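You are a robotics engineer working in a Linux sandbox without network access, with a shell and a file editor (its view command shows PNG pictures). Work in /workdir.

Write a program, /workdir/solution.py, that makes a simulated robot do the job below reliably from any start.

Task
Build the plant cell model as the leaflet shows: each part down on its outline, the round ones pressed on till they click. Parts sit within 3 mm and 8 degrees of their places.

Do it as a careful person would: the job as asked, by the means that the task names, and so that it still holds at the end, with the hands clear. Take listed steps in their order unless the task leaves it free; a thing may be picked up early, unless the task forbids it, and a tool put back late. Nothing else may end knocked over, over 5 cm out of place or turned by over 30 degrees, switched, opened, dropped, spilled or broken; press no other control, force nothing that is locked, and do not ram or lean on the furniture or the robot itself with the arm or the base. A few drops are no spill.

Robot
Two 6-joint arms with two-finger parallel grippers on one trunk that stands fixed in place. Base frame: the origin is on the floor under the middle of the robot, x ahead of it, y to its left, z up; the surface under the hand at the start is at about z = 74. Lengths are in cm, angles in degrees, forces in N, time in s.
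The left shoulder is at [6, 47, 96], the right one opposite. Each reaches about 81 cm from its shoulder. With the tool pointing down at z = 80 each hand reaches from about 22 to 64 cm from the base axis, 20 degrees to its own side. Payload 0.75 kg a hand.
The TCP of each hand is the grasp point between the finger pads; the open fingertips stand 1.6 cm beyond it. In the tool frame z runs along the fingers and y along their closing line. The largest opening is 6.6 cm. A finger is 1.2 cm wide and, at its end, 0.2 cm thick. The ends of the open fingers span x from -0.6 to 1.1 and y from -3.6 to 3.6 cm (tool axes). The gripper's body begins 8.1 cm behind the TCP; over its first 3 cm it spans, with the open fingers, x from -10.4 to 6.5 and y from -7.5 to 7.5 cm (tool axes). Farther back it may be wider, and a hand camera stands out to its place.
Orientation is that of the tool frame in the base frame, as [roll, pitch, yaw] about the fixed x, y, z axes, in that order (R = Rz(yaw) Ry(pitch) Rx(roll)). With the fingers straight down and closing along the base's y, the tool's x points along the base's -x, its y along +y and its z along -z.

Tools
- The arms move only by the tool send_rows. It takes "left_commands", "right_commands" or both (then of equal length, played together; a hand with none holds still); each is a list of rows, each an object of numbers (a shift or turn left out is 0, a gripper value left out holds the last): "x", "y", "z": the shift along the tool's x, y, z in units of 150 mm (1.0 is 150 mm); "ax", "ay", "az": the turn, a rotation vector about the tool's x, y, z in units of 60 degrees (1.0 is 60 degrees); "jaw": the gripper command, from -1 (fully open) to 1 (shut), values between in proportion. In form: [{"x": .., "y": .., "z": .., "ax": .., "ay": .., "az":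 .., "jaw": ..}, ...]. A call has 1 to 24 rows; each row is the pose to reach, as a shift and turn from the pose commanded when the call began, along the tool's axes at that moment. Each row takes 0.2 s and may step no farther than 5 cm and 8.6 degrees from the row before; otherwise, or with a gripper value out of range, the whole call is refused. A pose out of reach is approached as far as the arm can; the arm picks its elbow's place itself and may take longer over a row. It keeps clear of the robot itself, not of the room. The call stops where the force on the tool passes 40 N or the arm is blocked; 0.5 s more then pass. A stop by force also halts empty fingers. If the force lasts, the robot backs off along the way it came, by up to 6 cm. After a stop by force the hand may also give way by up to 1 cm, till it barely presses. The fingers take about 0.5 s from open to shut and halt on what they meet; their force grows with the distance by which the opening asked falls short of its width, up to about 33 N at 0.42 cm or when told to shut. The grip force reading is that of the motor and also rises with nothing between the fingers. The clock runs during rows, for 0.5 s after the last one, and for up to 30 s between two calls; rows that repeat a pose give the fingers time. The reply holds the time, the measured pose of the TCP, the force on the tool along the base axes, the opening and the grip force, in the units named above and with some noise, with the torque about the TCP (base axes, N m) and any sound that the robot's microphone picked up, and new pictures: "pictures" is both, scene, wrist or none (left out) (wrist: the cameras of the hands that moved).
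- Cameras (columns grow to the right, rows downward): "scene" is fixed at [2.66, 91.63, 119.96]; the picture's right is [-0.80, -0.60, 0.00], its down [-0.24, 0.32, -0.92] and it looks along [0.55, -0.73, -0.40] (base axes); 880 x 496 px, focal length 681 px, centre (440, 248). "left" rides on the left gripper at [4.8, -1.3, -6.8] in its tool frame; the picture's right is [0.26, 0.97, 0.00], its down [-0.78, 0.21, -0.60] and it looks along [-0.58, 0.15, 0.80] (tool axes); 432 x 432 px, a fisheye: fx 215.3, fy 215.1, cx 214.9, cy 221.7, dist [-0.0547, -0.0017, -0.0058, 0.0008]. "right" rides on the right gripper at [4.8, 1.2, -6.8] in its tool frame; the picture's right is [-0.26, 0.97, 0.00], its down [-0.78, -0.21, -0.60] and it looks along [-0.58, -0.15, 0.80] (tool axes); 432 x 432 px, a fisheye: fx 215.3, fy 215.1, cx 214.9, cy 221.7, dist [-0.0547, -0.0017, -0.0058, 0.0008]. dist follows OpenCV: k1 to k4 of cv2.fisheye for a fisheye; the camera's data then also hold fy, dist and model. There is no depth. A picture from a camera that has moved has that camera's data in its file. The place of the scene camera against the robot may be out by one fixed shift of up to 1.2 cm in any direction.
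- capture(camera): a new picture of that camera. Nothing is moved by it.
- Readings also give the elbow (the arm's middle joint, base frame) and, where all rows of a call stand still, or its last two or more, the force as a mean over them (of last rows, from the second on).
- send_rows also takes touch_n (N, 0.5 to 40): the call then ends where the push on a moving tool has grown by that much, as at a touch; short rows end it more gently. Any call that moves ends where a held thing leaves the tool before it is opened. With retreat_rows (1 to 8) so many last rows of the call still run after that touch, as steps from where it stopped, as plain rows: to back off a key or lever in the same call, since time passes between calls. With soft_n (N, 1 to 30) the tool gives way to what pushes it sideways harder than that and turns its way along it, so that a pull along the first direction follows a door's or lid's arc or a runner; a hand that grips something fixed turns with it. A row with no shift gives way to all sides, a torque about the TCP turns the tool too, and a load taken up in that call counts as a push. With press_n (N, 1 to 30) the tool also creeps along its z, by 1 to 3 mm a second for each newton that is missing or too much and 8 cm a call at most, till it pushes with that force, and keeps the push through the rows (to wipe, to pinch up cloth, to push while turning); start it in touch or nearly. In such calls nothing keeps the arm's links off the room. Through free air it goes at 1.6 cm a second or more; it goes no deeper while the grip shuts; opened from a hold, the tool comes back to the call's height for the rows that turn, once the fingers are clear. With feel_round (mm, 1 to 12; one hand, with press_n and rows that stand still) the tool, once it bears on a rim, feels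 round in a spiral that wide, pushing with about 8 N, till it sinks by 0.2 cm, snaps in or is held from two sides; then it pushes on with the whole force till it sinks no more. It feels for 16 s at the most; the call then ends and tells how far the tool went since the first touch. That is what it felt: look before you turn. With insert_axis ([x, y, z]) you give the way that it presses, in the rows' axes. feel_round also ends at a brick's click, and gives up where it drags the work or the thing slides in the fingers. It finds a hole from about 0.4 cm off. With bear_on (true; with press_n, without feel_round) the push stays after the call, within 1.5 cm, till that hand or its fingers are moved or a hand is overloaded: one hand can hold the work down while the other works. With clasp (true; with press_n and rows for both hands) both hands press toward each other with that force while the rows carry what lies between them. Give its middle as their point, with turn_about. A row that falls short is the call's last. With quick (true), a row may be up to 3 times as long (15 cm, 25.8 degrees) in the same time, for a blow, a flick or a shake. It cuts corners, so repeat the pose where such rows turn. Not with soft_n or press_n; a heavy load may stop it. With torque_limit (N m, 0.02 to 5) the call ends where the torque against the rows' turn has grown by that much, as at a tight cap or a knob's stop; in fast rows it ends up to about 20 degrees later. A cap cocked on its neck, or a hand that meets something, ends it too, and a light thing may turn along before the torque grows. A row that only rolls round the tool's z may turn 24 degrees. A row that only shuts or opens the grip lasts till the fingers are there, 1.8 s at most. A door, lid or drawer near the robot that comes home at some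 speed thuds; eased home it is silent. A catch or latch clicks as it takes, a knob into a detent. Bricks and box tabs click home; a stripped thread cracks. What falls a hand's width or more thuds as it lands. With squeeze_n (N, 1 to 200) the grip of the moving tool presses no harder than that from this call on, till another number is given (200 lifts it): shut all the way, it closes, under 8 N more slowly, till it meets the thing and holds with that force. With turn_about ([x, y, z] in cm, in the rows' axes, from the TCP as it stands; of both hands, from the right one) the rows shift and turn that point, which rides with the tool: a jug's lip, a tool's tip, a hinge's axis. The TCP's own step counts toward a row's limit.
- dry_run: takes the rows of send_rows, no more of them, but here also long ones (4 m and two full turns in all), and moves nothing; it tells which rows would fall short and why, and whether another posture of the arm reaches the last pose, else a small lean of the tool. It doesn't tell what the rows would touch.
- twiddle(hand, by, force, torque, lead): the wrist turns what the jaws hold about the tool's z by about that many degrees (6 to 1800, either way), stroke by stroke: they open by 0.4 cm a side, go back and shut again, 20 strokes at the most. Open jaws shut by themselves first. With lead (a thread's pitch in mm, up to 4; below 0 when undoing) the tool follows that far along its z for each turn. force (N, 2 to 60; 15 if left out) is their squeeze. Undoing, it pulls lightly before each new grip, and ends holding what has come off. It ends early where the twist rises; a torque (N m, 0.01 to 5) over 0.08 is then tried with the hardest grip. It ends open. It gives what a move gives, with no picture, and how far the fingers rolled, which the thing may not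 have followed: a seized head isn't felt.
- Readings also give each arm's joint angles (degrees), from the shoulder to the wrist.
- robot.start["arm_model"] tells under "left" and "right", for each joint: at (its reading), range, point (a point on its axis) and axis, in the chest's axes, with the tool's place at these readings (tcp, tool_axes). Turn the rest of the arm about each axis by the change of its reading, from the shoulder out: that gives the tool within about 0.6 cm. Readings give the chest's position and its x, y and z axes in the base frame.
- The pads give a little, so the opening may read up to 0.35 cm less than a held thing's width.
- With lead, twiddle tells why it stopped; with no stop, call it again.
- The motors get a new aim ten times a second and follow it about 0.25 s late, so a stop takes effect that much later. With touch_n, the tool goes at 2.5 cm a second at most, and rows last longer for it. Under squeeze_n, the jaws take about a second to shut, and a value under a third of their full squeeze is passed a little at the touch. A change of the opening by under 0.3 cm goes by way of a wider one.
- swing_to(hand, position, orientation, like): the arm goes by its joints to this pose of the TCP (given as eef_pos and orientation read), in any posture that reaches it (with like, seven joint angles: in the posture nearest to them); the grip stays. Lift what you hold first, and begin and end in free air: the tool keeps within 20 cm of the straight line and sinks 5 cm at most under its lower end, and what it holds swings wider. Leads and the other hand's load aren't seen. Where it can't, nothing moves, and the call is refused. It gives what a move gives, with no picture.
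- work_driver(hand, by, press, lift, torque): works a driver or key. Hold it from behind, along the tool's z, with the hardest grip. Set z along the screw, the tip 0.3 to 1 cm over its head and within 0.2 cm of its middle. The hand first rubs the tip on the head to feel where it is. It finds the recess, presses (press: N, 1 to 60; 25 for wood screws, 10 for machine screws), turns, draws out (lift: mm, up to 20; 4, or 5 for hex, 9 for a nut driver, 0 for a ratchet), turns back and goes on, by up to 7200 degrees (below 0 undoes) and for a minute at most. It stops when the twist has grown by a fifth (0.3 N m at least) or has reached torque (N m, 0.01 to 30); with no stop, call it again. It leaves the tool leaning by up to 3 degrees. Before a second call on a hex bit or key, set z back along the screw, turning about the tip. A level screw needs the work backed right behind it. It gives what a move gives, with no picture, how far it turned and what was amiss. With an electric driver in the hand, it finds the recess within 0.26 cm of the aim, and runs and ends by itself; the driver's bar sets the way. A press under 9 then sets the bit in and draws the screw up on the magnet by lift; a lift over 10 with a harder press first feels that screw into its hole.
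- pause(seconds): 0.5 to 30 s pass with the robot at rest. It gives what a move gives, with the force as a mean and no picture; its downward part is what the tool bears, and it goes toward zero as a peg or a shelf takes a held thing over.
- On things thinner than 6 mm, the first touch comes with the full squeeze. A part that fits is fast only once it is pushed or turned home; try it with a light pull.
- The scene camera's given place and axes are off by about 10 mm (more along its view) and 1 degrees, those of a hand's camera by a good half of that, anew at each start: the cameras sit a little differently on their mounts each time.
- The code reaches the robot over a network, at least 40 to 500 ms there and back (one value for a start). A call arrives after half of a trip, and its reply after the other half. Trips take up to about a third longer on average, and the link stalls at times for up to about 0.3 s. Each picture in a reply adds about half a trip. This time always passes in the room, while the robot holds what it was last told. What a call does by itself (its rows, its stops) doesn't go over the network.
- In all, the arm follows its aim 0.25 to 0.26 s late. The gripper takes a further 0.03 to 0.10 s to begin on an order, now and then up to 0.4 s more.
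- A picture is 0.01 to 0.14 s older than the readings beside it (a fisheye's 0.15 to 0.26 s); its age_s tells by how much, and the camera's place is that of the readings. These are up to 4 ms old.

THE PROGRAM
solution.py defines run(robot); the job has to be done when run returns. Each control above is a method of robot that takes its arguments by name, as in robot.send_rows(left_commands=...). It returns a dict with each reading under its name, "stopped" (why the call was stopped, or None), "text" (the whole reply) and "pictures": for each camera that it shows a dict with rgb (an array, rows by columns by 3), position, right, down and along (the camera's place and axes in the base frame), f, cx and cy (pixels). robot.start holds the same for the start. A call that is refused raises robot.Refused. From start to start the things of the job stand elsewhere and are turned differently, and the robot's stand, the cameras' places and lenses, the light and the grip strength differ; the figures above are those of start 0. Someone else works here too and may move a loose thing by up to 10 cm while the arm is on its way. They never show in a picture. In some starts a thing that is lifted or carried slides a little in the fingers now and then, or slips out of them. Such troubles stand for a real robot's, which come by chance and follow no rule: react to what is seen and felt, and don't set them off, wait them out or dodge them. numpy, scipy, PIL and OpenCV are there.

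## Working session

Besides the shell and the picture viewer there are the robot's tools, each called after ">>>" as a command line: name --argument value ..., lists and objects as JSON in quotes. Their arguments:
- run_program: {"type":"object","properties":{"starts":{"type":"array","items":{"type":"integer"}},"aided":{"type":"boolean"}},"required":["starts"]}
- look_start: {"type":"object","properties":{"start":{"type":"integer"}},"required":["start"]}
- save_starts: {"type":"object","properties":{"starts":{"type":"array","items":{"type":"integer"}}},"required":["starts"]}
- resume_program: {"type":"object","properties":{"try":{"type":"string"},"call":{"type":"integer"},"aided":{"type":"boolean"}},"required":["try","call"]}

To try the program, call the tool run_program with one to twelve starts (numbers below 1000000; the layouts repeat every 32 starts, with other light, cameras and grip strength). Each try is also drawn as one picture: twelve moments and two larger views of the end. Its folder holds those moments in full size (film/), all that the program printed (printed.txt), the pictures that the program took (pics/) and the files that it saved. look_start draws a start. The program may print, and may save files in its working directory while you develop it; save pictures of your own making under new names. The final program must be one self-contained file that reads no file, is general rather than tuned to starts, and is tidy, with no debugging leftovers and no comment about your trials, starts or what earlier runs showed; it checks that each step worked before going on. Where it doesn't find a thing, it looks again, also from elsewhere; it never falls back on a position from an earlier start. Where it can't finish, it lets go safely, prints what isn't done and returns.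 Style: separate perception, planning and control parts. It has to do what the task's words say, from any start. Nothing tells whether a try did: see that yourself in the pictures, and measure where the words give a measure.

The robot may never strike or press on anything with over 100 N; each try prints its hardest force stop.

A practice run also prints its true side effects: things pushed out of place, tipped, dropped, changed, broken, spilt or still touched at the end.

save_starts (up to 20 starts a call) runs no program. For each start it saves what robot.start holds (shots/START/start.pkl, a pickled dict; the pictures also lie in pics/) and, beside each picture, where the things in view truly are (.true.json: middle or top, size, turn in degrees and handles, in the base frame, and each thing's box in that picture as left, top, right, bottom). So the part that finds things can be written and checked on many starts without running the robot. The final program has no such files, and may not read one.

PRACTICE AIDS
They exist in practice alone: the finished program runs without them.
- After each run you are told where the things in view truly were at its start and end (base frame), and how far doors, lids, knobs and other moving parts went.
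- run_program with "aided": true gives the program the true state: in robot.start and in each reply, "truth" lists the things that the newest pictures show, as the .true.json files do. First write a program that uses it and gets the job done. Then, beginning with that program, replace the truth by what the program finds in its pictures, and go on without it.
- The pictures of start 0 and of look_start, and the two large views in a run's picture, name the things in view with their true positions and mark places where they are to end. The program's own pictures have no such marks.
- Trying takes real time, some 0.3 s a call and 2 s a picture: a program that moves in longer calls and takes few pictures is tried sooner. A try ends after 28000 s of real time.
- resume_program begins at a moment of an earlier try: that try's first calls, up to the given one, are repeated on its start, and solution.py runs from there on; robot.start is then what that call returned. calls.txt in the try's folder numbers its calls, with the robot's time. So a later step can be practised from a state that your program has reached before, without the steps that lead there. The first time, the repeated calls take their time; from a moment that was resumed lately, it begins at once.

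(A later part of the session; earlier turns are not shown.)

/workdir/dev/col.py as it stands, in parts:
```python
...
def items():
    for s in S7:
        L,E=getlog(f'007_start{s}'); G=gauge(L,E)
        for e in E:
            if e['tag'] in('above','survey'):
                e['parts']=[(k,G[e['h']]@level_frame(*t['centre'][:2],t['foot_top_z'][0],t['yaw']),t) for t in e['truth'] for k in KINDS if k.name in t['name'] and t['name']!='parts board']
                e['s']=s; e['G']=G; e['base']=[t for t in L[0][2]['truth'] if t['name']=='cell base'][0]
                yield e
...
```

```bash
cd /workdir && grep -n "" runs/024_start130/log.txt | awk -F: '$1>0' | sed -n '/ 251 /,/ 301 /p' | cut -d: -f2- | cut -c1-160 | head -70; cd dev; RAW=1 python3 rec.py 024_start130 4 1.3 262 266 273 275 279 281 282 291
```

```text
 127  251     settle [ 0.01 -0.03 -0.07]
 128  251     inhand [-0.01 -0.    0.    0.    0.06 -0.05] 1.00
 128  251     sight [ 0.2  -0.18  1.24  0.31  0.27  0.06] 203 0.95
 128  251     hover [ 0.02 -0.02  0.  ]
 129  254     lower 1 [-0.09  0.02  0.15] [-4.5, 3.6, -1.5]
 130  255     lower 0 [ 0.   -0.05  0.01] [-13.7, 11.1, 1.0]
 131  255     inhand [-0.01 -0.    0.01  0.    0.03 -0.11] 0.93
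 131  255     sight [-0.02 -0.04  0.03  0.84  0.81 -0.06] 161 0.98
 134  259     seat 0.93
 134  259   OK 3 
 134  259 TAKE teal reticulum left (52.7,36.6,74.39 y56 l0) h-124 t10 skew 0 gap 4.2/0.62 cost 0.2
 139  269     stand _surround [-0.02  0.   -0.02 -0.04] 0.91 (52.6,36.7,74.52 y57 l0) 
 141  271     stand _close_on [-0.03 -0.02 -0.03 -0.09] 0.94 (52.7,36.6,74.54 y57 l0) 
 142  272   held [0.53 0.02 2.39] gap 2.11
 142  272 FIT 4 h-5 t10
 145  280     inhand [-0.   -0.   -0.01  0.01 -0.04 -0.03] 0.97
 145  280     sight [-0.07  0.03  3.24  0.02 -0.1  -0.21] 242 0.88
 146  282     settle [-0.    0.    0.04]
 147  282     inhand [ 0.    0.    0.01 -0.02  0.04 -0.01] 0.88
 147  282     sight [-0.19  0.12  1.36  0.13 -0.02 -0.01] 226 0.90
 147  282     hover [-0.01 -0.03  0.06]
 148  284     lower 1 [ 0.03 -0.02  0.34] [8.7, -6.8, -1.2]
 149  286     lower 0 [-0.03  0.04  0.04] [-2.8, 2.0, 0.4]
 150  286     inhand [ 0.01  0.    0.01  0.01 -0.05 -0.07] 0.97
 150  286     sight [ 0.04  0.01  0.05 -0.35 -0.79  0.02] 192 0.86
 153  289     seat 0.94
 153  289   OK 4 
 153  289 TAKE golgi body right (47.7,-12.9,73.98 y17 l0) h17 t0 skew 0 gap 3.8/0.62 cost 9.2
 158  301     stand _surround [-0.18  0.07  0.35 -3.03] 0.92 (47.9,-13.0,74.08 y16 l0) 
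 251  452     seat 0.89
 251  452   OK 7 
 251  452 TAKE mitochondrion left (56.4,44.1,74.32 y15 l0) h15 t15 skew 0 gap 3.7/1.2 cost 5.0
 255  461     stand _surround [ 0.01 -0.   -0.07 -0.24] 0.90 (56.7,44.2,73.86 y5 l0) 
 257  464     stand _close_on [ 0.11  0.03 -0.02 -1.46] 0.93 (56.8,44.2,73.90 y4 l0) 
 258  465   held [0.79 0.03 2.99] gap 1.37
 258  465 FIT 8 h-8 t15
 260  470     inhand [0.03 0.03 0.03 0.04 0.01 0.28] 0.52
 260  470     sight [ 0.16  0.15  3.44 -0.03 -0.11  0.52] 281 0.88
 261  472     settle [-0.02 -0.02  0.1 ]
 262  472     inhand [-0.    0.01 -0.01  0.01  0.14  0.05] 0.50
 262  472     sight [ 0.16 -0.22  1.39 -0.    0.28  0.13] 238 0.84
 262  472     hover [-0.04  0.01  0.09]
 263  474     lower 1 [-0.02 -0.02  0.54] [0.3, -3.4, 3.2]
 263  474     hover [-0.15  0.15 -0.51]
 264  476     lower 1 [-0.02 -0.02  0.54] [1.2, -3.4, 1.8]
 266  478     inhand [-0.26 -0.   -0.67 -0.05  6.24  0.26] 0.81
 266  478     sight [-0.23 -0.07  0.35  0.6   7.15  0.22] 220 0.85
 267  480    ! send_rows the held thing left the tool; the commanded pose i 
 267  480     settle [-0.49  0.3  -0.78]
 269  481 SETBACK check the mitochondrion slipped out
 269  481 TAKE mitochondrion left (79.7,31.8,74.32 y38 l0) h-7 t55 skew -45 gap 4.8/0.62 cost 30.1
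 273  490 SETBACK take the mitochondrion wasn't seen where it was
 273  490 LOOK FOR mitochondrion
 276  497 TAKE mitochondrion left (32.9,12.5,76.18 y9 l0) h9 t0 skew 0 gap 3.7/0.62 cost 0.0
 281  506     stand _surround [ 0.02 -0.05  0.14 -2.25] 0.44 (33.4,12.5,75.99 y0 l0) 
 283  509 SETBACK take the fingers didn't get round the mitochondrion
 283  509 LOOK FOR mitochondrion
 287  517 TAKE mitochondrion left (33.3,12.5,76.18 y-2 l0) h-2 t0 skew 0 gap 3.7/0.62 cost 1.7
 291  522     stand _surround [ 0.11 -0.03 -0.33  1.34] 0.46 (33.4,12.5,75.98 y2 l0) 
 293  526 SETBACK take the fingers didn't get round the mitochondrion
 293  526 LOOK FOR mitochondrion
 295  529 TAKE mitochondrion left (32.9,12.5,76.28 y5 l0) h5 t0 skew 0 gap 3.7/1.2 cost 3.5
 299  536     stand _surround [-0.03 -0.1   0.15 -1.55] 0.46 (33.3,12.4,76.16 y1 l0) 
 301  539 SETBACK take the fingers didn't get round the mitochondrion
```

View /workdir/v/r.png

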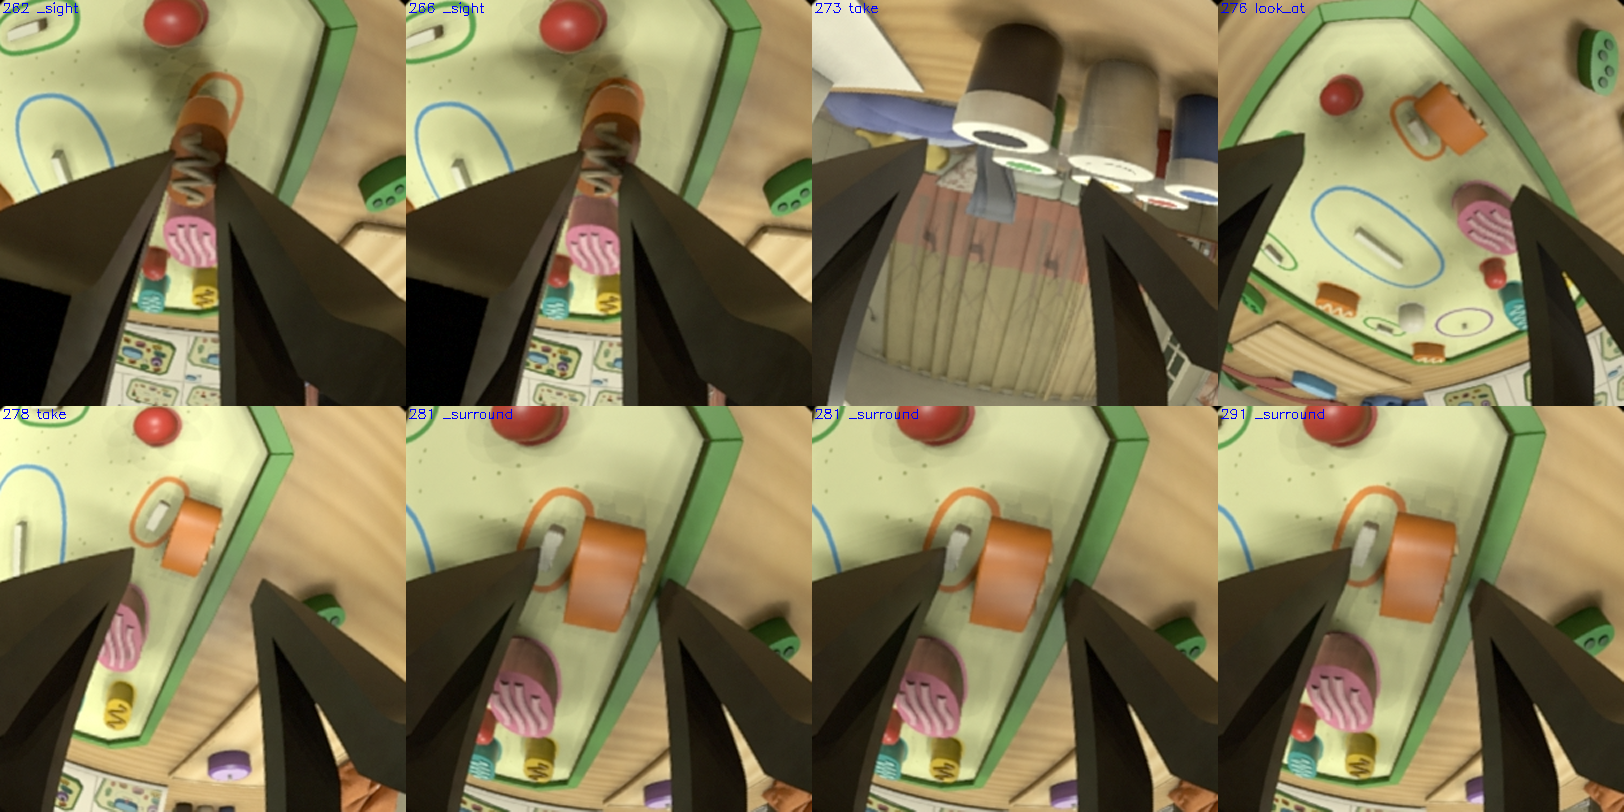

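```bash
cd /workdir && awk '$1>=298 && $1<=350' runs/024_start134/log.txt | cut -c1-160 | head -70; cd dev; RAW=1 python3 rec.py 024_start134 4 1.3 305 307 310 318 326 332 335 347
```

```text
 298  550     seat 0.93
 298  550   OK 7 
 298  550 TAKE mitochondrion right (36.1,-40.1,73.86 y14 l0) h14 t0 skew 0 gap 3.7/0.62 cost 0.0
 302  559     stand _surround [ 0.01 -0.    0.02 -0.27] 0.96 (36.0,-40.0,73.98 y15 l0) 
 304  562     stand _close_on [-0.01  0.04  0.01  0.33] 0.98 (36.0,-40.0,74.01 y15 l0) 
 305  563   held [0.44 0.04 2.26] gap 1.62
 305  563 FIT 8 h74 t0
 307  567     inhand [ 0.25 -0.01 -0.45 -0.2  -9.29  0.21] 0.85
 307  567 SETBACK _sight the cell base or the held part has moved
 307  567 FIT 8 h74 t9
 309  570     inhand [-0.   -0.    0.01 -0.01  0.07 -0.01] 0.89
 309  570     sight [ 0.07  0.05  3.1  -0.25  0.33  0.06] 239 0.96
 310  572     settle [-0.    0.03  0.04]
 311  572     inhand [-0.    0.    0.   -0.01  0.07  0.03] 0.89
 311  572     sight [ 0.25 -0.09  1.33  0.04 -0.17  0.14] 192 0.95
 311  572     hover [0.02 0.04 0.03]
 312  574     lower 1 [-0.03  0.11  0.66] [-14.9, -14.2, -0.4]
 314  576     inhand [-0.   -0.    0.   -0.01  0.06 -0.01] 0.89
 314  576     sight [-0.06  0.09  1.24  0.55  0.75  0.09] 183 0.94
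 315  578     settle [-0.01 -0.   -0.03]
 316  578     inhand [-0.    0.    0.   -0.01  0.06 -0.01] 0.89
 316  578     sight [ 0.21 -0.1   1.23  0.05  0.11  0.19] 188 0.95
 316  578     hover [-0.01  0.02 -0.  ]
 317  580     lower 1 [-0.06  0.04  0.66] [-13.0, -12.8, -0.8]
 319  582     inhand [-0.   -0.    0.   -0.01  0.06 -0.02] 0.85
 319  582     sight [0.   0.   1.3  0.5  0.96 0.15] 185 0.93
 320  584     settle [-0.   -0.03 -0.01]
 321  584     inhand [-0.    0.    0.   -0.01  0.06  0.01] 0.88
 321  584     sight [ 0.2  -0.14  1.28  0.2   0.47  0.02] 187 0.94
 321  584     hover [-0.03 -0.01 -0.  ]
 322  587     lower 1 [-0.06  0.02  0.67] [-12.1, -12.2, 1.1]
 324  588     inhand [-0.   -0.    0.   -0.01  0.06 -0.01] 0.85
 324  588     sight [ 0.01 -0.06  1.23  0.2   1.06  0.09] 179 0.93
 327  593     settle [0.   0.01 0.05]
 328  593     inhand [-0.    0.    0.   -0.01  0.06 -0.  ] 0.88
 328  593     sight [ 0.23 -0.12  1.28  0.03  0.53  0.15] 186 0.94
 328  593     hover [ 0.  0. -0.]
 329  596     lower 1 [ 0.12 -0.02  0.5 ] [-7.8, -6.3, -0.7]
 329  596     hover [-0.04  0.07 -0.55]
 330  597     lower 1 [0.13 0.   0.5 ] [-8.7, -8.5, -0.6]
 331  616     feel 5 [[-0.12, -0.13, -0.35]]
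 332  616     inhand [ 0.04 -0.03  0.09 -0.02 -0.08  0.12] 0.93
 332  616     sight [ 0.03 -0.01 -0.18 -0.41  1.1  -0.1 ] 164 0.92
 335  619     seat 0.25
 335  619   NOT OK 8 
 335  619 TAKE mitochondrion right (44.2,-11.7,76.00 y75 l0) h75 t0 skew 0 gap 3.7/0.62 cost 0.0
 339  624 SETBACK take the mitochondrion has moved
 339  624 TAKE mitochondrion right (42.7,-11.2,75.96 y73 l0) h73 t0 skew 0 gap 3.7/0.62 cost 0.0
 341  627 SETBACK take the mitochondrion has moved
 341  627 TAKE mitochondrion right (42.6,-11.5,75.78 y88 l0) h88 t0 skew 0 gap 3.7/0.62 cost 0.0
 343  630 SETBACK take the mitochondrion has moved
 343  630 TAKE mitochondrion right (42.7,-11.5,75.80 y75 l0) h75 t0 skew 0 gap 3.7/0.62 cost 0.0
 347  635     stand _surround [ 0.1   0.13  0.34 -3.61] 0.44 (42.6,-11.4,76.23 y69 l0) 
 349  638 SETBACK take the fingers didn't get round the mitochondrion
```

View /workdir/v/r.png

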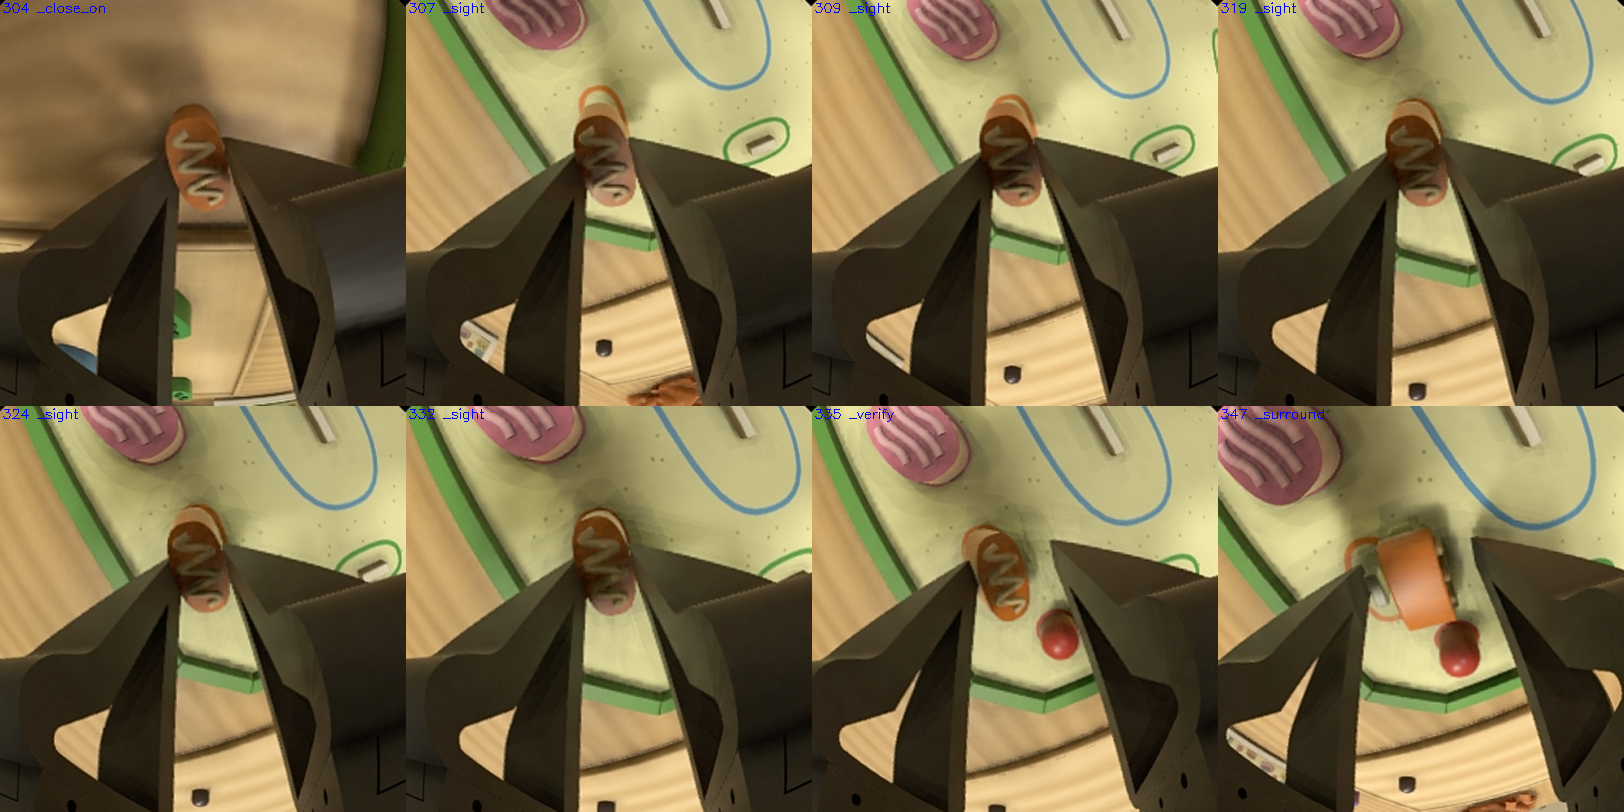

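```bash
cd /workdir && cat > dev/calls.py <<'EOF'
import pickle,sys,numpy as np
np.set_printoptions(precision=2,suppress=True,linewidth=200)
r=pickle.load(open(f'/workdir/runs/{sys.argv[1]}/rec.pkl','rb'))
for i,(n,k,o) in enumerate(r['calls'],1):
    if int(sys.argv[2])<=i<=int(sys.argv[3]):
        s=[x for x in k if 'commands' in x]
        h=s[0].split('_')[0] if s else k.get('hand') or k.get('camera')
        if n=='capture': print(i,'cap'); continue
        print(i,n[:5],h[0],len(k[s[0]]) if s else '',np.array(o.get(h+'_eef_pos')),np.array(o.get(h+'_orientation')),'F',np.array(o[h+'_wrist_force']),'gap',o[h+'_finger_gap'],o.get('heard') or '',o.get('stopped') or '',o.get('text','')[:400] if 'press_n' in k else '')
EOF
python3 dev/calls.py 024_start134 324 339; cd dev; BOX=130,100,300,270 RAW=1 python3 rec.py 024_start134 4 2.3 304 309 328 332 335 339 341 343
```

```text
324 cap
325 send_ r 4 [ 44.73 -11.05  79.93] [ 178.7   -9.4 -102.9] F [-3.7 -3.5 -2.3] gap 1.56   
326 send_ r 4 [ 44.49 -11.22  79.94] [ 178.1   -9.9 -102.5] F [-12.4 -10.6  -1.6] gap 1.56   
327 send_ r 4 [ 44.6  -11.15  80.02] [ 178.4   -9.7 -102.5] F [-0.2 -0.6  0.4] gap 1.56   
328 cap
329 send_ r 7 [ 44.49 -11.21  79.24] [ 178.   -10.1 -102.4] F [-7.8 -6.3 -0.7] gap 1.56   
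330 send_ r 5 [ 44.47 -11.19  79.24] [ 178.   -10.2 -102.3] F [-8.7 -8.5 -0.6] gap 1.56   
331 send_ r 1 [ 44.4  -11.29  78.48] [ 178.9  -10.2 -102.9] F [ -4.7 -10.   11.5] gap 1.62   clock: 615.5
left_eef_pos: [30.52, 42.83, 97.11]
left_orientation: [174.7, 2.0, 175.4]
left_wrist_force: [0.5, 0.3, 0.1]
left_mean force: [0.44, -0.14, -0.13]
left_wrist_torque: [0.0, -0.01, 0.02]
left_finger_gap: 6.61
left_finger_force: 0.1
left_joint angles: [14.1, -18.9, 0.0, 127.1, -5.9, 70.9, 11.3]
left_elbow: [1.89, 48.13, 126.18]
right_eef_pos: [44.4, -11.29, 78.48]
right_orientation: [178.
332 cap
333 send_ r 1 [ 43.89 -11.08  77.77] [ 178.4  -10.8 -102.4] F [ 0.1 -2.9  5.5] gap 2.79   
334 send_ r 6 [ 43.02 -11.26  79.63] [ 176.8  -12.8 -101.9] F [ 7.2  6.1 -0.3] gap 2.72   
335 cap
336 send_ r 5 [ 42.05 -11.06  80.16] [ 175.2  -14.2 -101.2] F [0.  0.4 1. ] gap 2.74   
337 swing r  [ 42.04 -11.06  80.16] [ 175.2  -14.2 -101.2] F [-4.7 -4.2 -1.5] gap 2.74   
338 send_ r 8 [ 43.91 -11.49  82.11] [ 179.    -0.4 -101.5] F [-1.7  0.4 -2.9] gap 3.69   
339 cap
```

View /workdir/v/r.png

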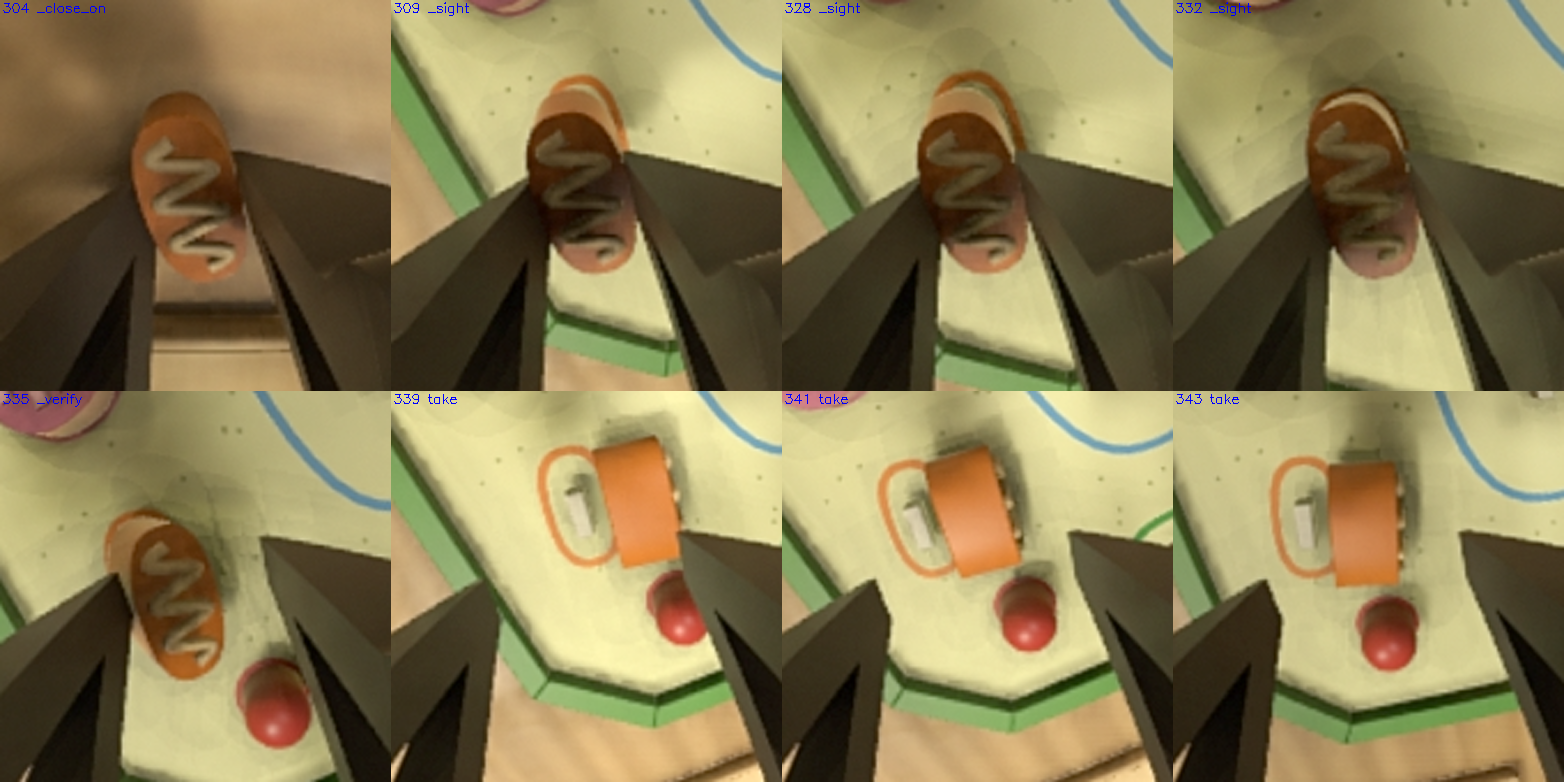

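```bash
cd /workdir && python3 - <<'EOF'
import pickle,glob,numpy as np
np.set_printoptions(precision=2,suppress=True,linewidth=200)
first=True
for f in sorted(glob.glob('runs/02[24]_*/rec.pkl')):
    r=pickle.load(open(f,'rb')); C=r['calls']
    for i,(n,k,o) in enumerate(C):
        if 'press_n' in k:
            h=[x for x in k if 'commands' in x][0].split('_')[0]
            if first: print(o['text']); print(k); first=False
            print(f[5:17],i+1,h,k['press_n'],o.get('heard'),o.get('stopped'),[v for a,v in o.items() if 'went' in a or 'feel' in a or 'felt' in a])
            p0=np.array(o[h+'_eef_pos']); j=i-1
            while C[j][0]=='capture': j-=1
            print('    before',np.array(C[j][2][h+'_eef_pos'])-p0,C[j][2][h+'_wrist_force'],' at',p0,o[h+'_wrist_force'])
            m=0
            for n2,k2,o2 in C[i+1:i+8]:
                if n2=='capture': continue
                rows=k2.get(h+'_commands',[{}]); m+=1
                print('    ',n2[:5],len(rows),np.array([rows[-1].get(a,0)*15 for a in 'xyz']),'->',np.array(o2[h+'_eef_pos'])-p0,o2[h+'_wrist_force'],o2[h+'_finger_gap'],o2.get('heard') or '')
                if m==3: break
EOF
```

```text
clock: 190.9
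left_eef_pos: [31.06, 42.01, 97.17]
left_orientation: [178.2, 3.3, 179.0]
left_wrist_force: [0.9, 0.3, -0.2]
left_mean force: [0.25, -0.11, 0.09]
left_wrist_torque: [0.02, 0.02, -0.01]
left_finger_gap: 6.59
left_finger_force: 0.1
left_joint angles: [13.2, -18.7, 0.0, 126.6, -2.6, 69.3, 13.0]
left_elbow: [1.89, 47.87, 126.3]
right_eef_pos: [42.83, -1.57, 77.4]
right_orientation: [-179.4, -28.6, 18.0]
right_wrist_force: [-1.6, -0.7, 5.3]
right_mean force: [-7.47, -8.26, 8.98]
right_wrist_torque: [0.15, -0.03, 0.1]
right_finger_gap: 1.5
right_finger_force: 33.1
right_joint angles: [56.7, 47.0, 0.0, 77.9, -30.2, 35.5, -119.7]
right_elbow: [20.18, -25.31, 112.13]
right joints allow a turn about the tool's z of: [290.0, -50.0]
the right tool went since the first touch: [0.05, 0.02, -0.04]
chest position: [-0.02, -0.02, 96.02]
chest axes: [[1.0, 0.0, 0.0003], [0.0, 1.0, 0.0002], [-0.0003, -0.0002, 1.0]]
heard: snap
stopped in row 1 (right hand): it sank and bears again, or is held from two sides; the commanded pose is now the measured one
{'right_commands': [{'x': 0.0, 'y': 0.0, 'z': 0.0, 'ax': 0.0, 'ay': 0.0, 'az': 0.0}], 'press_n': 12, 'feel_round': 5, 'insert_axis': [-0.47255076486905395, 0.007690725859284653, 0.8812698947300023]}
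022_start112 93 right 12 snap stopped in row 1 (right hand): it sank and bears again, or is held from two sides; the commanded pose is now the measured one [[0.05, 0.02, -0.04]]
    before [-0.12 -0.04  0.06] [-3.7, -4.0, 1.7]  at [42.83 -1.57 77.4 ] [-1.6, -0.7, 5.3]
     send_ 1 [0. 0. 0.] -> [-0.05  0.04  0.02] [-1.1, -1.8, 0.8] 2.56 pop
     send_ 6 [ 1.87 -0.16 -3.56] -> [-0.17  0.16  3.76] [2.7, 5.6, -1.5] 2.56 
     send_ 4 [ 0.32 -0.11 -0.68] -> [-0.22  0.17  4.64] [-3.2, -5.5, -1.3] 2.56 
022_start114 454 left 5 None None [[-0.13, 0.27, -0.04]]
    before [ 0.   -0.16  0.72] [-3.4, 3.5, -0.9]  at [44.5   2.28 78.34] [5.6, -10.4, 9.9]
     send_ 1 [0. 0. 0.] -> [ 0.37  0.6  -0.39] [-6.0, 1.2, 6.8] 3.11 
     send_ 6 [-1.4   0.29 -3.4 ] -> [0.6  1.73 1.71] [7.4, -6.3, -0.5] 3.12 
     send_ 5 [ 0.81  0.37 -0.79] -> [0.78 2.8  1.86] [5.6, -4.6, 0.2] 3.12 
024_start116 361 left 5 None None [[0.0, 0.04, -0.01]]
    before [-0.1   0.1   0.65] [-4.8, 3.3, 1.9]  at [45.75  8.39 78.7 ] [-17.6, 17.6, 11.3]
     send_ 1 [0. 0. 0.] -> [-0.15 -0.14 -0.4 ] [-8.7, 8.5, 5.4] 3.1 
     send_ 6 [-1.77 -0.43 -3.15] -> [-0.65 -0.42  2.19] [-3.6, 3.0, -1.4] 3.1 
     send_ 5 [-0.37 -0.5  -0.16] -> [-1.08 -0.65  2.45] [-3.2, 2.0, -2.4] 3.1 
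024_start134 331 right 5 None None [[-0.12, -0.13, -0.35]]
    before [0.07 0.1  0.76] [-8.7, -8.5, -0.6]  at [ 44.4  -11.29  78.48] [-4.7, -10.0, 11.5]
     send_ 1 [0. 0. 0.] -> [-0.51  0.21 -0.71] [0.1, -2.9, 5.5] 2.79 
     send_ 6 [ 0.48  0.6  -3.25] -> [-1.38  0.03  1.15] [7.2, 6.1, -0.3] 2.72 
     send_ 5 [0.35 0.81 0.14] -> [-2.35  0.23  1.68] [0.0, 0.4, 1.0] 2.74 
024_start136 414 left 12 snap stopped in row 1 (left hand): it sank and bears again, or is held from two sides; the commanded pose is now the measured one [[0.2, -0.28, -0.01]]
    before [-0.22  0.29  0.02] [-5.8, 6.4, 0.7]  at [49.28 -0.72 78.42] [4.7, -3.9, 3.7]
     send_ 1 [0. 0. 0.] -> [-0.04  0.   -0.01] [-2.7, 2.2, 0.3] 5.93 
     send_ 6 [-1.8  -0.1  -3.56] -> [-0.17  0.08  3.37] [11.1, -11.6, -1.1] 5.93 
     send_ 4 [-0.04 -0.04 -0.4 ] -> [-0.14  0.05  4.24] [9.1, -8.5, 0.1] 5.93 
024_start137 208 left 5 None stopped in row 1 (left hand): it sank and bears again, or is held from two sides; the commanded pose is now the measured one [[-0.44, 0.14, -0.78]]
    before [0.19 0.06 0.84] [7.6, -6.2, 1.8]  at [47.13 11.88 78.09] [5.6, -5.6, 2.4]
     send_ 1 [0. 0. 0.] -> [0.   0.01 0.  ] [5.1, -3.9, -0.5] 3.23 
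     send_ 6 [ 0.18  0.03 -4.  ] -> [-0.11  0.06  3.69] [2.3, -2.5, -0.9] 3.23 
     send_ 4 [-0.02 -0.1  -0.7 ] -> [-0.17  0.08  4.49] [2.5, -2.5, -1.8] 3.23 
024_start138 427 right 12 snap stopped in row 1 (right hand): it sank and bears again, or is held from two sides; the commanded pose is now the measured one [[0.01, 0.03, -0.35]]
    before [-0.06 -0.06  0.3 ] [-3.4, -3.8, 2.2]  at [39.8   1.42 80.31] [-7.8, -10.2, -2.3]
     send_ 1 [0. 0. 0.] -> [-0.03 -0.03  0.  ] [-8.5, -10.6, -0.9] 2.8 
     send_ 6 [-0.77  0.15 -3.93] -> [-0.05 -0.01  3.71] [2.8, 4.8, -1.3] 2.8 
     send_ 4 [-0.16  0.03 -0.69] -> [0.07 0.08 4.47] [2.8, 3.2, -0.9] 2.8 
024_start139 343 left 5 None stopped in row 1 (left hand): it sank and bears again, or is held from two sides; the commanded pose is now the measured one [[-0.42, 0.46, -0.72]]
    before [-0.08 -0.02  0.62] [-10.1, 10.5, -0.9]  at [47.32  3.39 78.  ] [-9.9, 10.0, -0.3]
     send_ 1 [0. 0. 0.] -> [0.04 0.04 0.  ] [-0.5, 1.6, 1.1] 3.12 
     send_ 6 [-0.96  0.18 -3.88] -> [-0.06  0.2   3.79] [5.6, -6.5, -1.2] 3.12 
     send_ 4 [-0.03 -0.1  -0.81] -> [-0.18  0.32  4.76] [-2.1, 2.9, -0.5] 3.12 
```

```bash
cd /workdir && ls -d runs/*/log.txt | wc -l; grep -H "slipped out" runs/*/log.txt | grep -v "runs/019" | cut -c6-120; echo; grep -H "slipped out" runs/019*/log.txt | cut -c6-120; echo; grep -H "thud" runs/*/log.txt | cut -c6-120; cat src/34_part.py
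```

```text
113
008_start12/log.txt: 102  234 SETBACK fit the vesicle slipped out
016_start67/log.txt:  54  162 SETBACK check the starch grain slipped out
016_start67/log.txt:  74  200 SETBACK check the vesicle slipped out
016_start67/log.txt:  97  248 SETBACK check the vesicle slipped out
016_start67/log.txt: 126  305 SETBACK check the yellow reticulum slipped out
016_start67/log.txt: 146  342 SETBACK check the teal reticulum slipped out
016_start67/log.txt: 166  389 SETBACK check the golgi body slipped out
016_start67/log.txt: 188  438 SETBACK check the mitochondrion slipped out
016_start67/log.txt: 208  482 SETBACK check the mitochondrion slipped out
016_start67/log.txt: 232  534 SETBACK check the chloroplast slipped out
016_start67/log.txt: 254  582 SETBACK check the nucleus slipped out
016_start67/log.txt: 275  624 SETBACK check the nucleolus slipped out
016_start67/log.txt: 295  667 SETBACK check the vacuole slipped out
016_start68/log.txt:  53  139 SETBACK check the starch grain slipped out
016_start68/log.txt:  73  175 SETBACK check the vesicle slipped out
016_start68/log.txt:  93  217 SETBACK check the vesicle slipped out
016_start68/log.txt: 112  250 SETBACK check the yellow reticulum slipped out
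016_start68/log.txt: 132  286 SETBACK check the teal reticulum slipped out
016_start68/log.txt: 152  325 SETBACK check the golgi body slipped out
016_start68/log.txt: 171  363 SETBACK check the mitochondrion slipped out
016_start68/log.txt: 193  407 SETBACK check the chloroplast slipped out
016_start68/log.txt: 213  445 SETBACK check the chloroplast slipped out
016_start68/log.txt: 232  479 SETBACK check the nucleus slipped out
016_start68/log.txt: 251  510 SETBACK check the nucleolus slipped out
016_start68/log.txt: 274  555 SETBACK check the vacuole slipped out
016_start69/log.txt:  56  158 SETBACK check the starch grain slipped out
016_start69/log.txt:  80  203 SETBACK check the vesicle slipped out
016_start69/log.txt: 104  252 SETBACK check the vesicle slipped out
016_start69/log.txt: 124  293 SETBACK check the yellow reticulum slipped out
016_start69/log.txt: 143  329 SETBACK check the teal reticulum slipped out
016_start69/log.txt: 163  374 SETBACK check the golgi body slipped out
016_start69/log.txt: 182  414 SETBACK check the mitochondrion slipped out
016_start69/log.txt: 202  457 SETBACK check the mitochondrion slipped out
016_start69/log.txt: 222  498 SETBACK check the chloroplast slipped out
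016_start69/log.txt: 241  536 SETBACK check the chloroplast slipped out
016_start69/log.txt: 262  580 SETBACK check the chloroplast slipped out
016_start69/log.txt: 281  619 SETBACK check the nucleus slipped out
016_start69/log.txt: 303  659 SETBACK check the nucleolus slipped out
016_start71/log.txt:  61  158 SETBACK check the starch grain slipped out
016_start71/log.txt:  82  196 SETBACK check the vesicle slipped out
016_start71/log.txt: 104  237 SETBACK check the vesicle slipped out
016_start71/log.txt: 123  270 SETBACK check the yellow reticulum slipped out
016_start71/log.txt: 143  313 SETBACK check the teal reticulum slipped out
016_start71/log.txt: 162  347 SETBACK check the golgi body slipped out
016_start71/log.txt: 183  394 SETBACK check the mitochondrion slipped out
016_start71/log.txt: 203  434 SETBACK check the chloroplast slipped out
016_start71/log.txt: 223  474 SETBACK check the chloroplast slipped out
016_start71/log.txt: 244  514 SETBACK check the chloroplast slipped out
016_start71/log.txt: 263  548 SETBACK check the nucleus slipped out
016_start71/log.txt: 282  580 SETBACK check the nucleolus slipped out
016_start71/log.txt: 302  619 SETBACK check the vacuole slipped out
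024_start130/log.txt: 269  481 SETBACK check the mitochondrion slipped out
024_start135/log.txt: 471  763 SETBACK check the vacuole slipped out

019_start102/log.txt: 347  843 SETBACK check the mitochondrion slipped out
019_start102/log.txt: 547 1226 SETBACK check the mitochondrion slipped out
019_start102/log.txt: 591 1307 SETBACK check the chloroplast slipped out
019_start102/log.txt: 659 1444 SETBACK check the chloroplast slipped out
019_start102/log.txt: 733 1608 SETBACK check the nucleolus slipped out
019_start102/log.txt: 991 2241 SETBACK check the nucleolus slipped out
019_start103/log.txt: 491 1160 SETBACK check the mitochondrion slipped out
019_start103/log.txt: 628 1390 SETBACK check the chloroplast slipped out
019_start103/log.txt: 714 1546 SETBACK check the vacuole slipped out
019_start103/log.txt: 730 1576 SETBACK check the vacuole slipped out
019_start109/log.txt: 189  383 SETBACK check the golgi body slipped out
019_start109/log.txt: 335  656 SETBACK check the mitochondrion slipped out
019_start109/log.txt: 358  693 SETBACK check the mitochondrion slipped out
019_start110/log.txt: 156  329 SETBACK check the vesicle slipped out
019_start110/log.txt: 267  513 SETBACK check the mitochondrion slipped out
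019_start110/log.txt: 316  603 SETBACK check the mitochondrion slipped out
019_start111/log.txt: 477  886 SETBACK check the chloroplast slipped out
019_start111/log.txt: 566 1019 SETBACK check the nucleolus slipped out
019_start128/log.txt: 115  263 SETBACK check the starch grain slipped out
019_start128/log.txt: 341  653 SETBACK check the golgi body slipped out
019_start128/log.txt: 449  840 SETBACK check the mitochondrion slipped out

# ======================================================================
# Perception: the parts
# ======================================================================

class Shape:
    """A part's convex body, with its foot in the plane z = 0, and its outline in pictures."""

    RING = 48
    BEVEL = (0.12, 0.12)

    def __init__(self, kind):
        self.kind = kind
        a, b, top = kind.bloom * kind.length / 2, kind.bloom * kind.width / 2, kind.height
        if kind.dome:
            slope = np.radians(np.arange(0, 90, 9))
            levels = [(0, 0), *zip(a * (1 - np.cos(slope)), top - kind.dome * (1 - np.sin(slope)))]
        else:
            border, step = kind.plate or self.BEVEL
            levels = [(0, 0), (0, top - step), (border, top)]
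        rings = [oval(a - inset, b - inset, kind.power, self.RING) for inset, _ in levels]
        self.cloud = np.vstack([ring + (0, 0, z) for (ring, _), (_, z) in zip(rings, levels)])
        self.shoulder, self.shoulder_tangents = self.cloud[self.RING:2 * self.RING], rings[1][1]
        self.plate, self.plate_tangents = self.cloud[-self.RING::2], rings[-1][1][::2]

    def outline(self, pose, count=64):
        """Points and tangents of the silhouette, for a pose in the camera."""
        seen = carry(pose, self.cloud)
        ahead = unit(seen.mean(0))
        across = unit(np.cross(ahead, (0, 1, 0.01)))
        flat = np.c_[seen @ across, seen @ np.cross(ahead, across)] / np.maximum(seen @ ahead, 0.1)[:, None]
        hull = cv2.convexHull(flat.astype(np.float32), returnPoints=False)[:, 0]
        hull = np.r_[hull, hull[0]]
        along = np.r_[0, np.cumsum(np.linalg.norm(np.diff(flat[hull], axis=0), axis=1))]
        marks = np.linspace(0, along[-1], count, endpoint=False)
        points = np.stack([np.interp(marks, along, column) for column in self.cloud[hull].T], 1)
        return points, unit(np.roll(points, -1, 0) - np.roll(points, 1, 0))

    def crease(self, pose):
        """The stretch of a flat top's edge that lies inside the silhouette."""
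        sight = unit(inverse(pose)[:3, 3] - self.shoulder)
        facing = (sight * np.cross(self.shoulder_tangents, (0, 0, 1))).sum(1) > 0.2
        use = facing & (sight[:, 2] > 0.2) & (self.kind.dome == 0)
        return self.shoulder[use], self.shoulder_tangents[use]

    def edges(self, pose, count=64):
        """The silhouette, the crease, and the edge of the pale plate that some parts have on top."""
        use = (unit(inverse(pose)[:3, 3] - self.plate)[:, 2] > 0.3) & bool(self.kind.plate)
        pieces = self.outline(pose, count), self.crease(pose), (self.plate[use], self.plate_tangents[use])
        return [np.vstack(column) for column in zip(*pieces)]

    def measure(self, view, pose, reach, above=-1.0):
        """The visible edges above a height on the part, sought within a reach in pixels."""
        points, tangents = self.edges(pose)
        pixels, normals = edge_normals(view.lens, pose, points, tangents)
        use = view.is_clear(pixels) | (view.lens.in_field(pixels) & view.before_fingers(pixels, carry(pose, points)))
        use &= points[:, 2] > above
        points, pixels, normals = points[use], pixels[use], normals[use]
        if not use.any():
            return Edges(points, normals, pixels, np.zeros(0))
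        offsets = np.arange(-reach - 3, reach + 3.1, 0.5)
        steepness = np.linalg.norm(gaussian_filter1d(profiles(view.rgb, pixels, normals, offsets), 1.5, 1, 1), axis=2)
        match = view.edginess(pixels + offsets[:, None, None] * normals, normals).T
        merit = np.sqrt(steepness) * np.maximum(match, 0) * np.exp(-0.3 * np.square(offsets / reach))
        index = merit[:, 6:-6].argmax(1) + 6
        found = pixels + (offsets[0] + 0.5 * peak_near(steepness, index))[:, None] * normals
        return Edges(points, normals, found, np.clip(match[np.arange(len(index)), index], 0, 1) ** 2)

    def search(self, view, poses, shifts, above=-1.0):
        """Of all the poses in the camera, each with all the shifts, the one whose edges and colour match best."""
        colouring = view.colouring(self.kind)
        best, best_score = poses[0], -np.inf
        for pose in poses:
            points, tangents = self.edges(pose, 36)
            weights = np.where(points[:, 2] > 0.5, 1.0, 0.5 * (points[:, 2] > above))
            pixels = view.lens.pixels(carry(pose, points) + shifts[:, None])
            match = view.edginess(pixels, edge_normals(view.lens, pose, points, tangents)[1])
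            ring = pixels[:, :36]
            spokes = ring - ring.mean(1, keepdims=True)
            filling = sample(colouring, ring - 0.25 * spokes) - sample(colouring, ring + 0.25 * spokes)
            clear = view.is_clear(pixels)
            scores = np.where(clear, match, 0.3) @ weights / weights.sum() + 0.5 * (filling * clear[:, :36]).mean(1)
            wall = self.crease(pose)[0][::2] * (1, 1, 0) + (0, 0, self.shoulder[0, 2] / 2)
            if len(wall):
                wall = view.lens.pixels(carry(pose, wall) + shifts[:, None])
                scores += 0.4 * np.where(view.is_clear(wall), sample(colouring, wall) - 0.7, 0).mean(1)
            if scores.max() > best_score:
                best, best_score = shifted(pose, shifts[scores.argmax()]), scores.max()
        return best, best_score

    def fit(self, view, guess, spread, above=-1.0):
        """Refines a pose in the camera that is good to a few pixels, held to the guess within a spread."""
        pose = guess
        for reach in (3.5, 2.5, 1.5, 1.5):
            edges = self.measure(view, pose, reach, above)
            pose, hits = fit_edges(view.lens, pose, edges, reach / 2.2, guess, spread)
        clear = view.is_clear(edges.found)
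        return Fit(pose, int((hits & clear).sum()), max(clear.sum(), 20))

    def tints(self, view, pose):
        """The tints at points spread within the silhouette."""
        pixels = view.lens.pixels(carry(pose, self.outline(pose, 24)[0]))
        middle = pixels.mean(0)
        within = middle + (pixels - middle) * np.array([0.25, 0.5, 0.65, 0.8])[:, None, None]
        return sample(view.tint, within)[view.is_clear(within)]


SHAPES = {kind: Shape(kind) for kind in KINDS}
```

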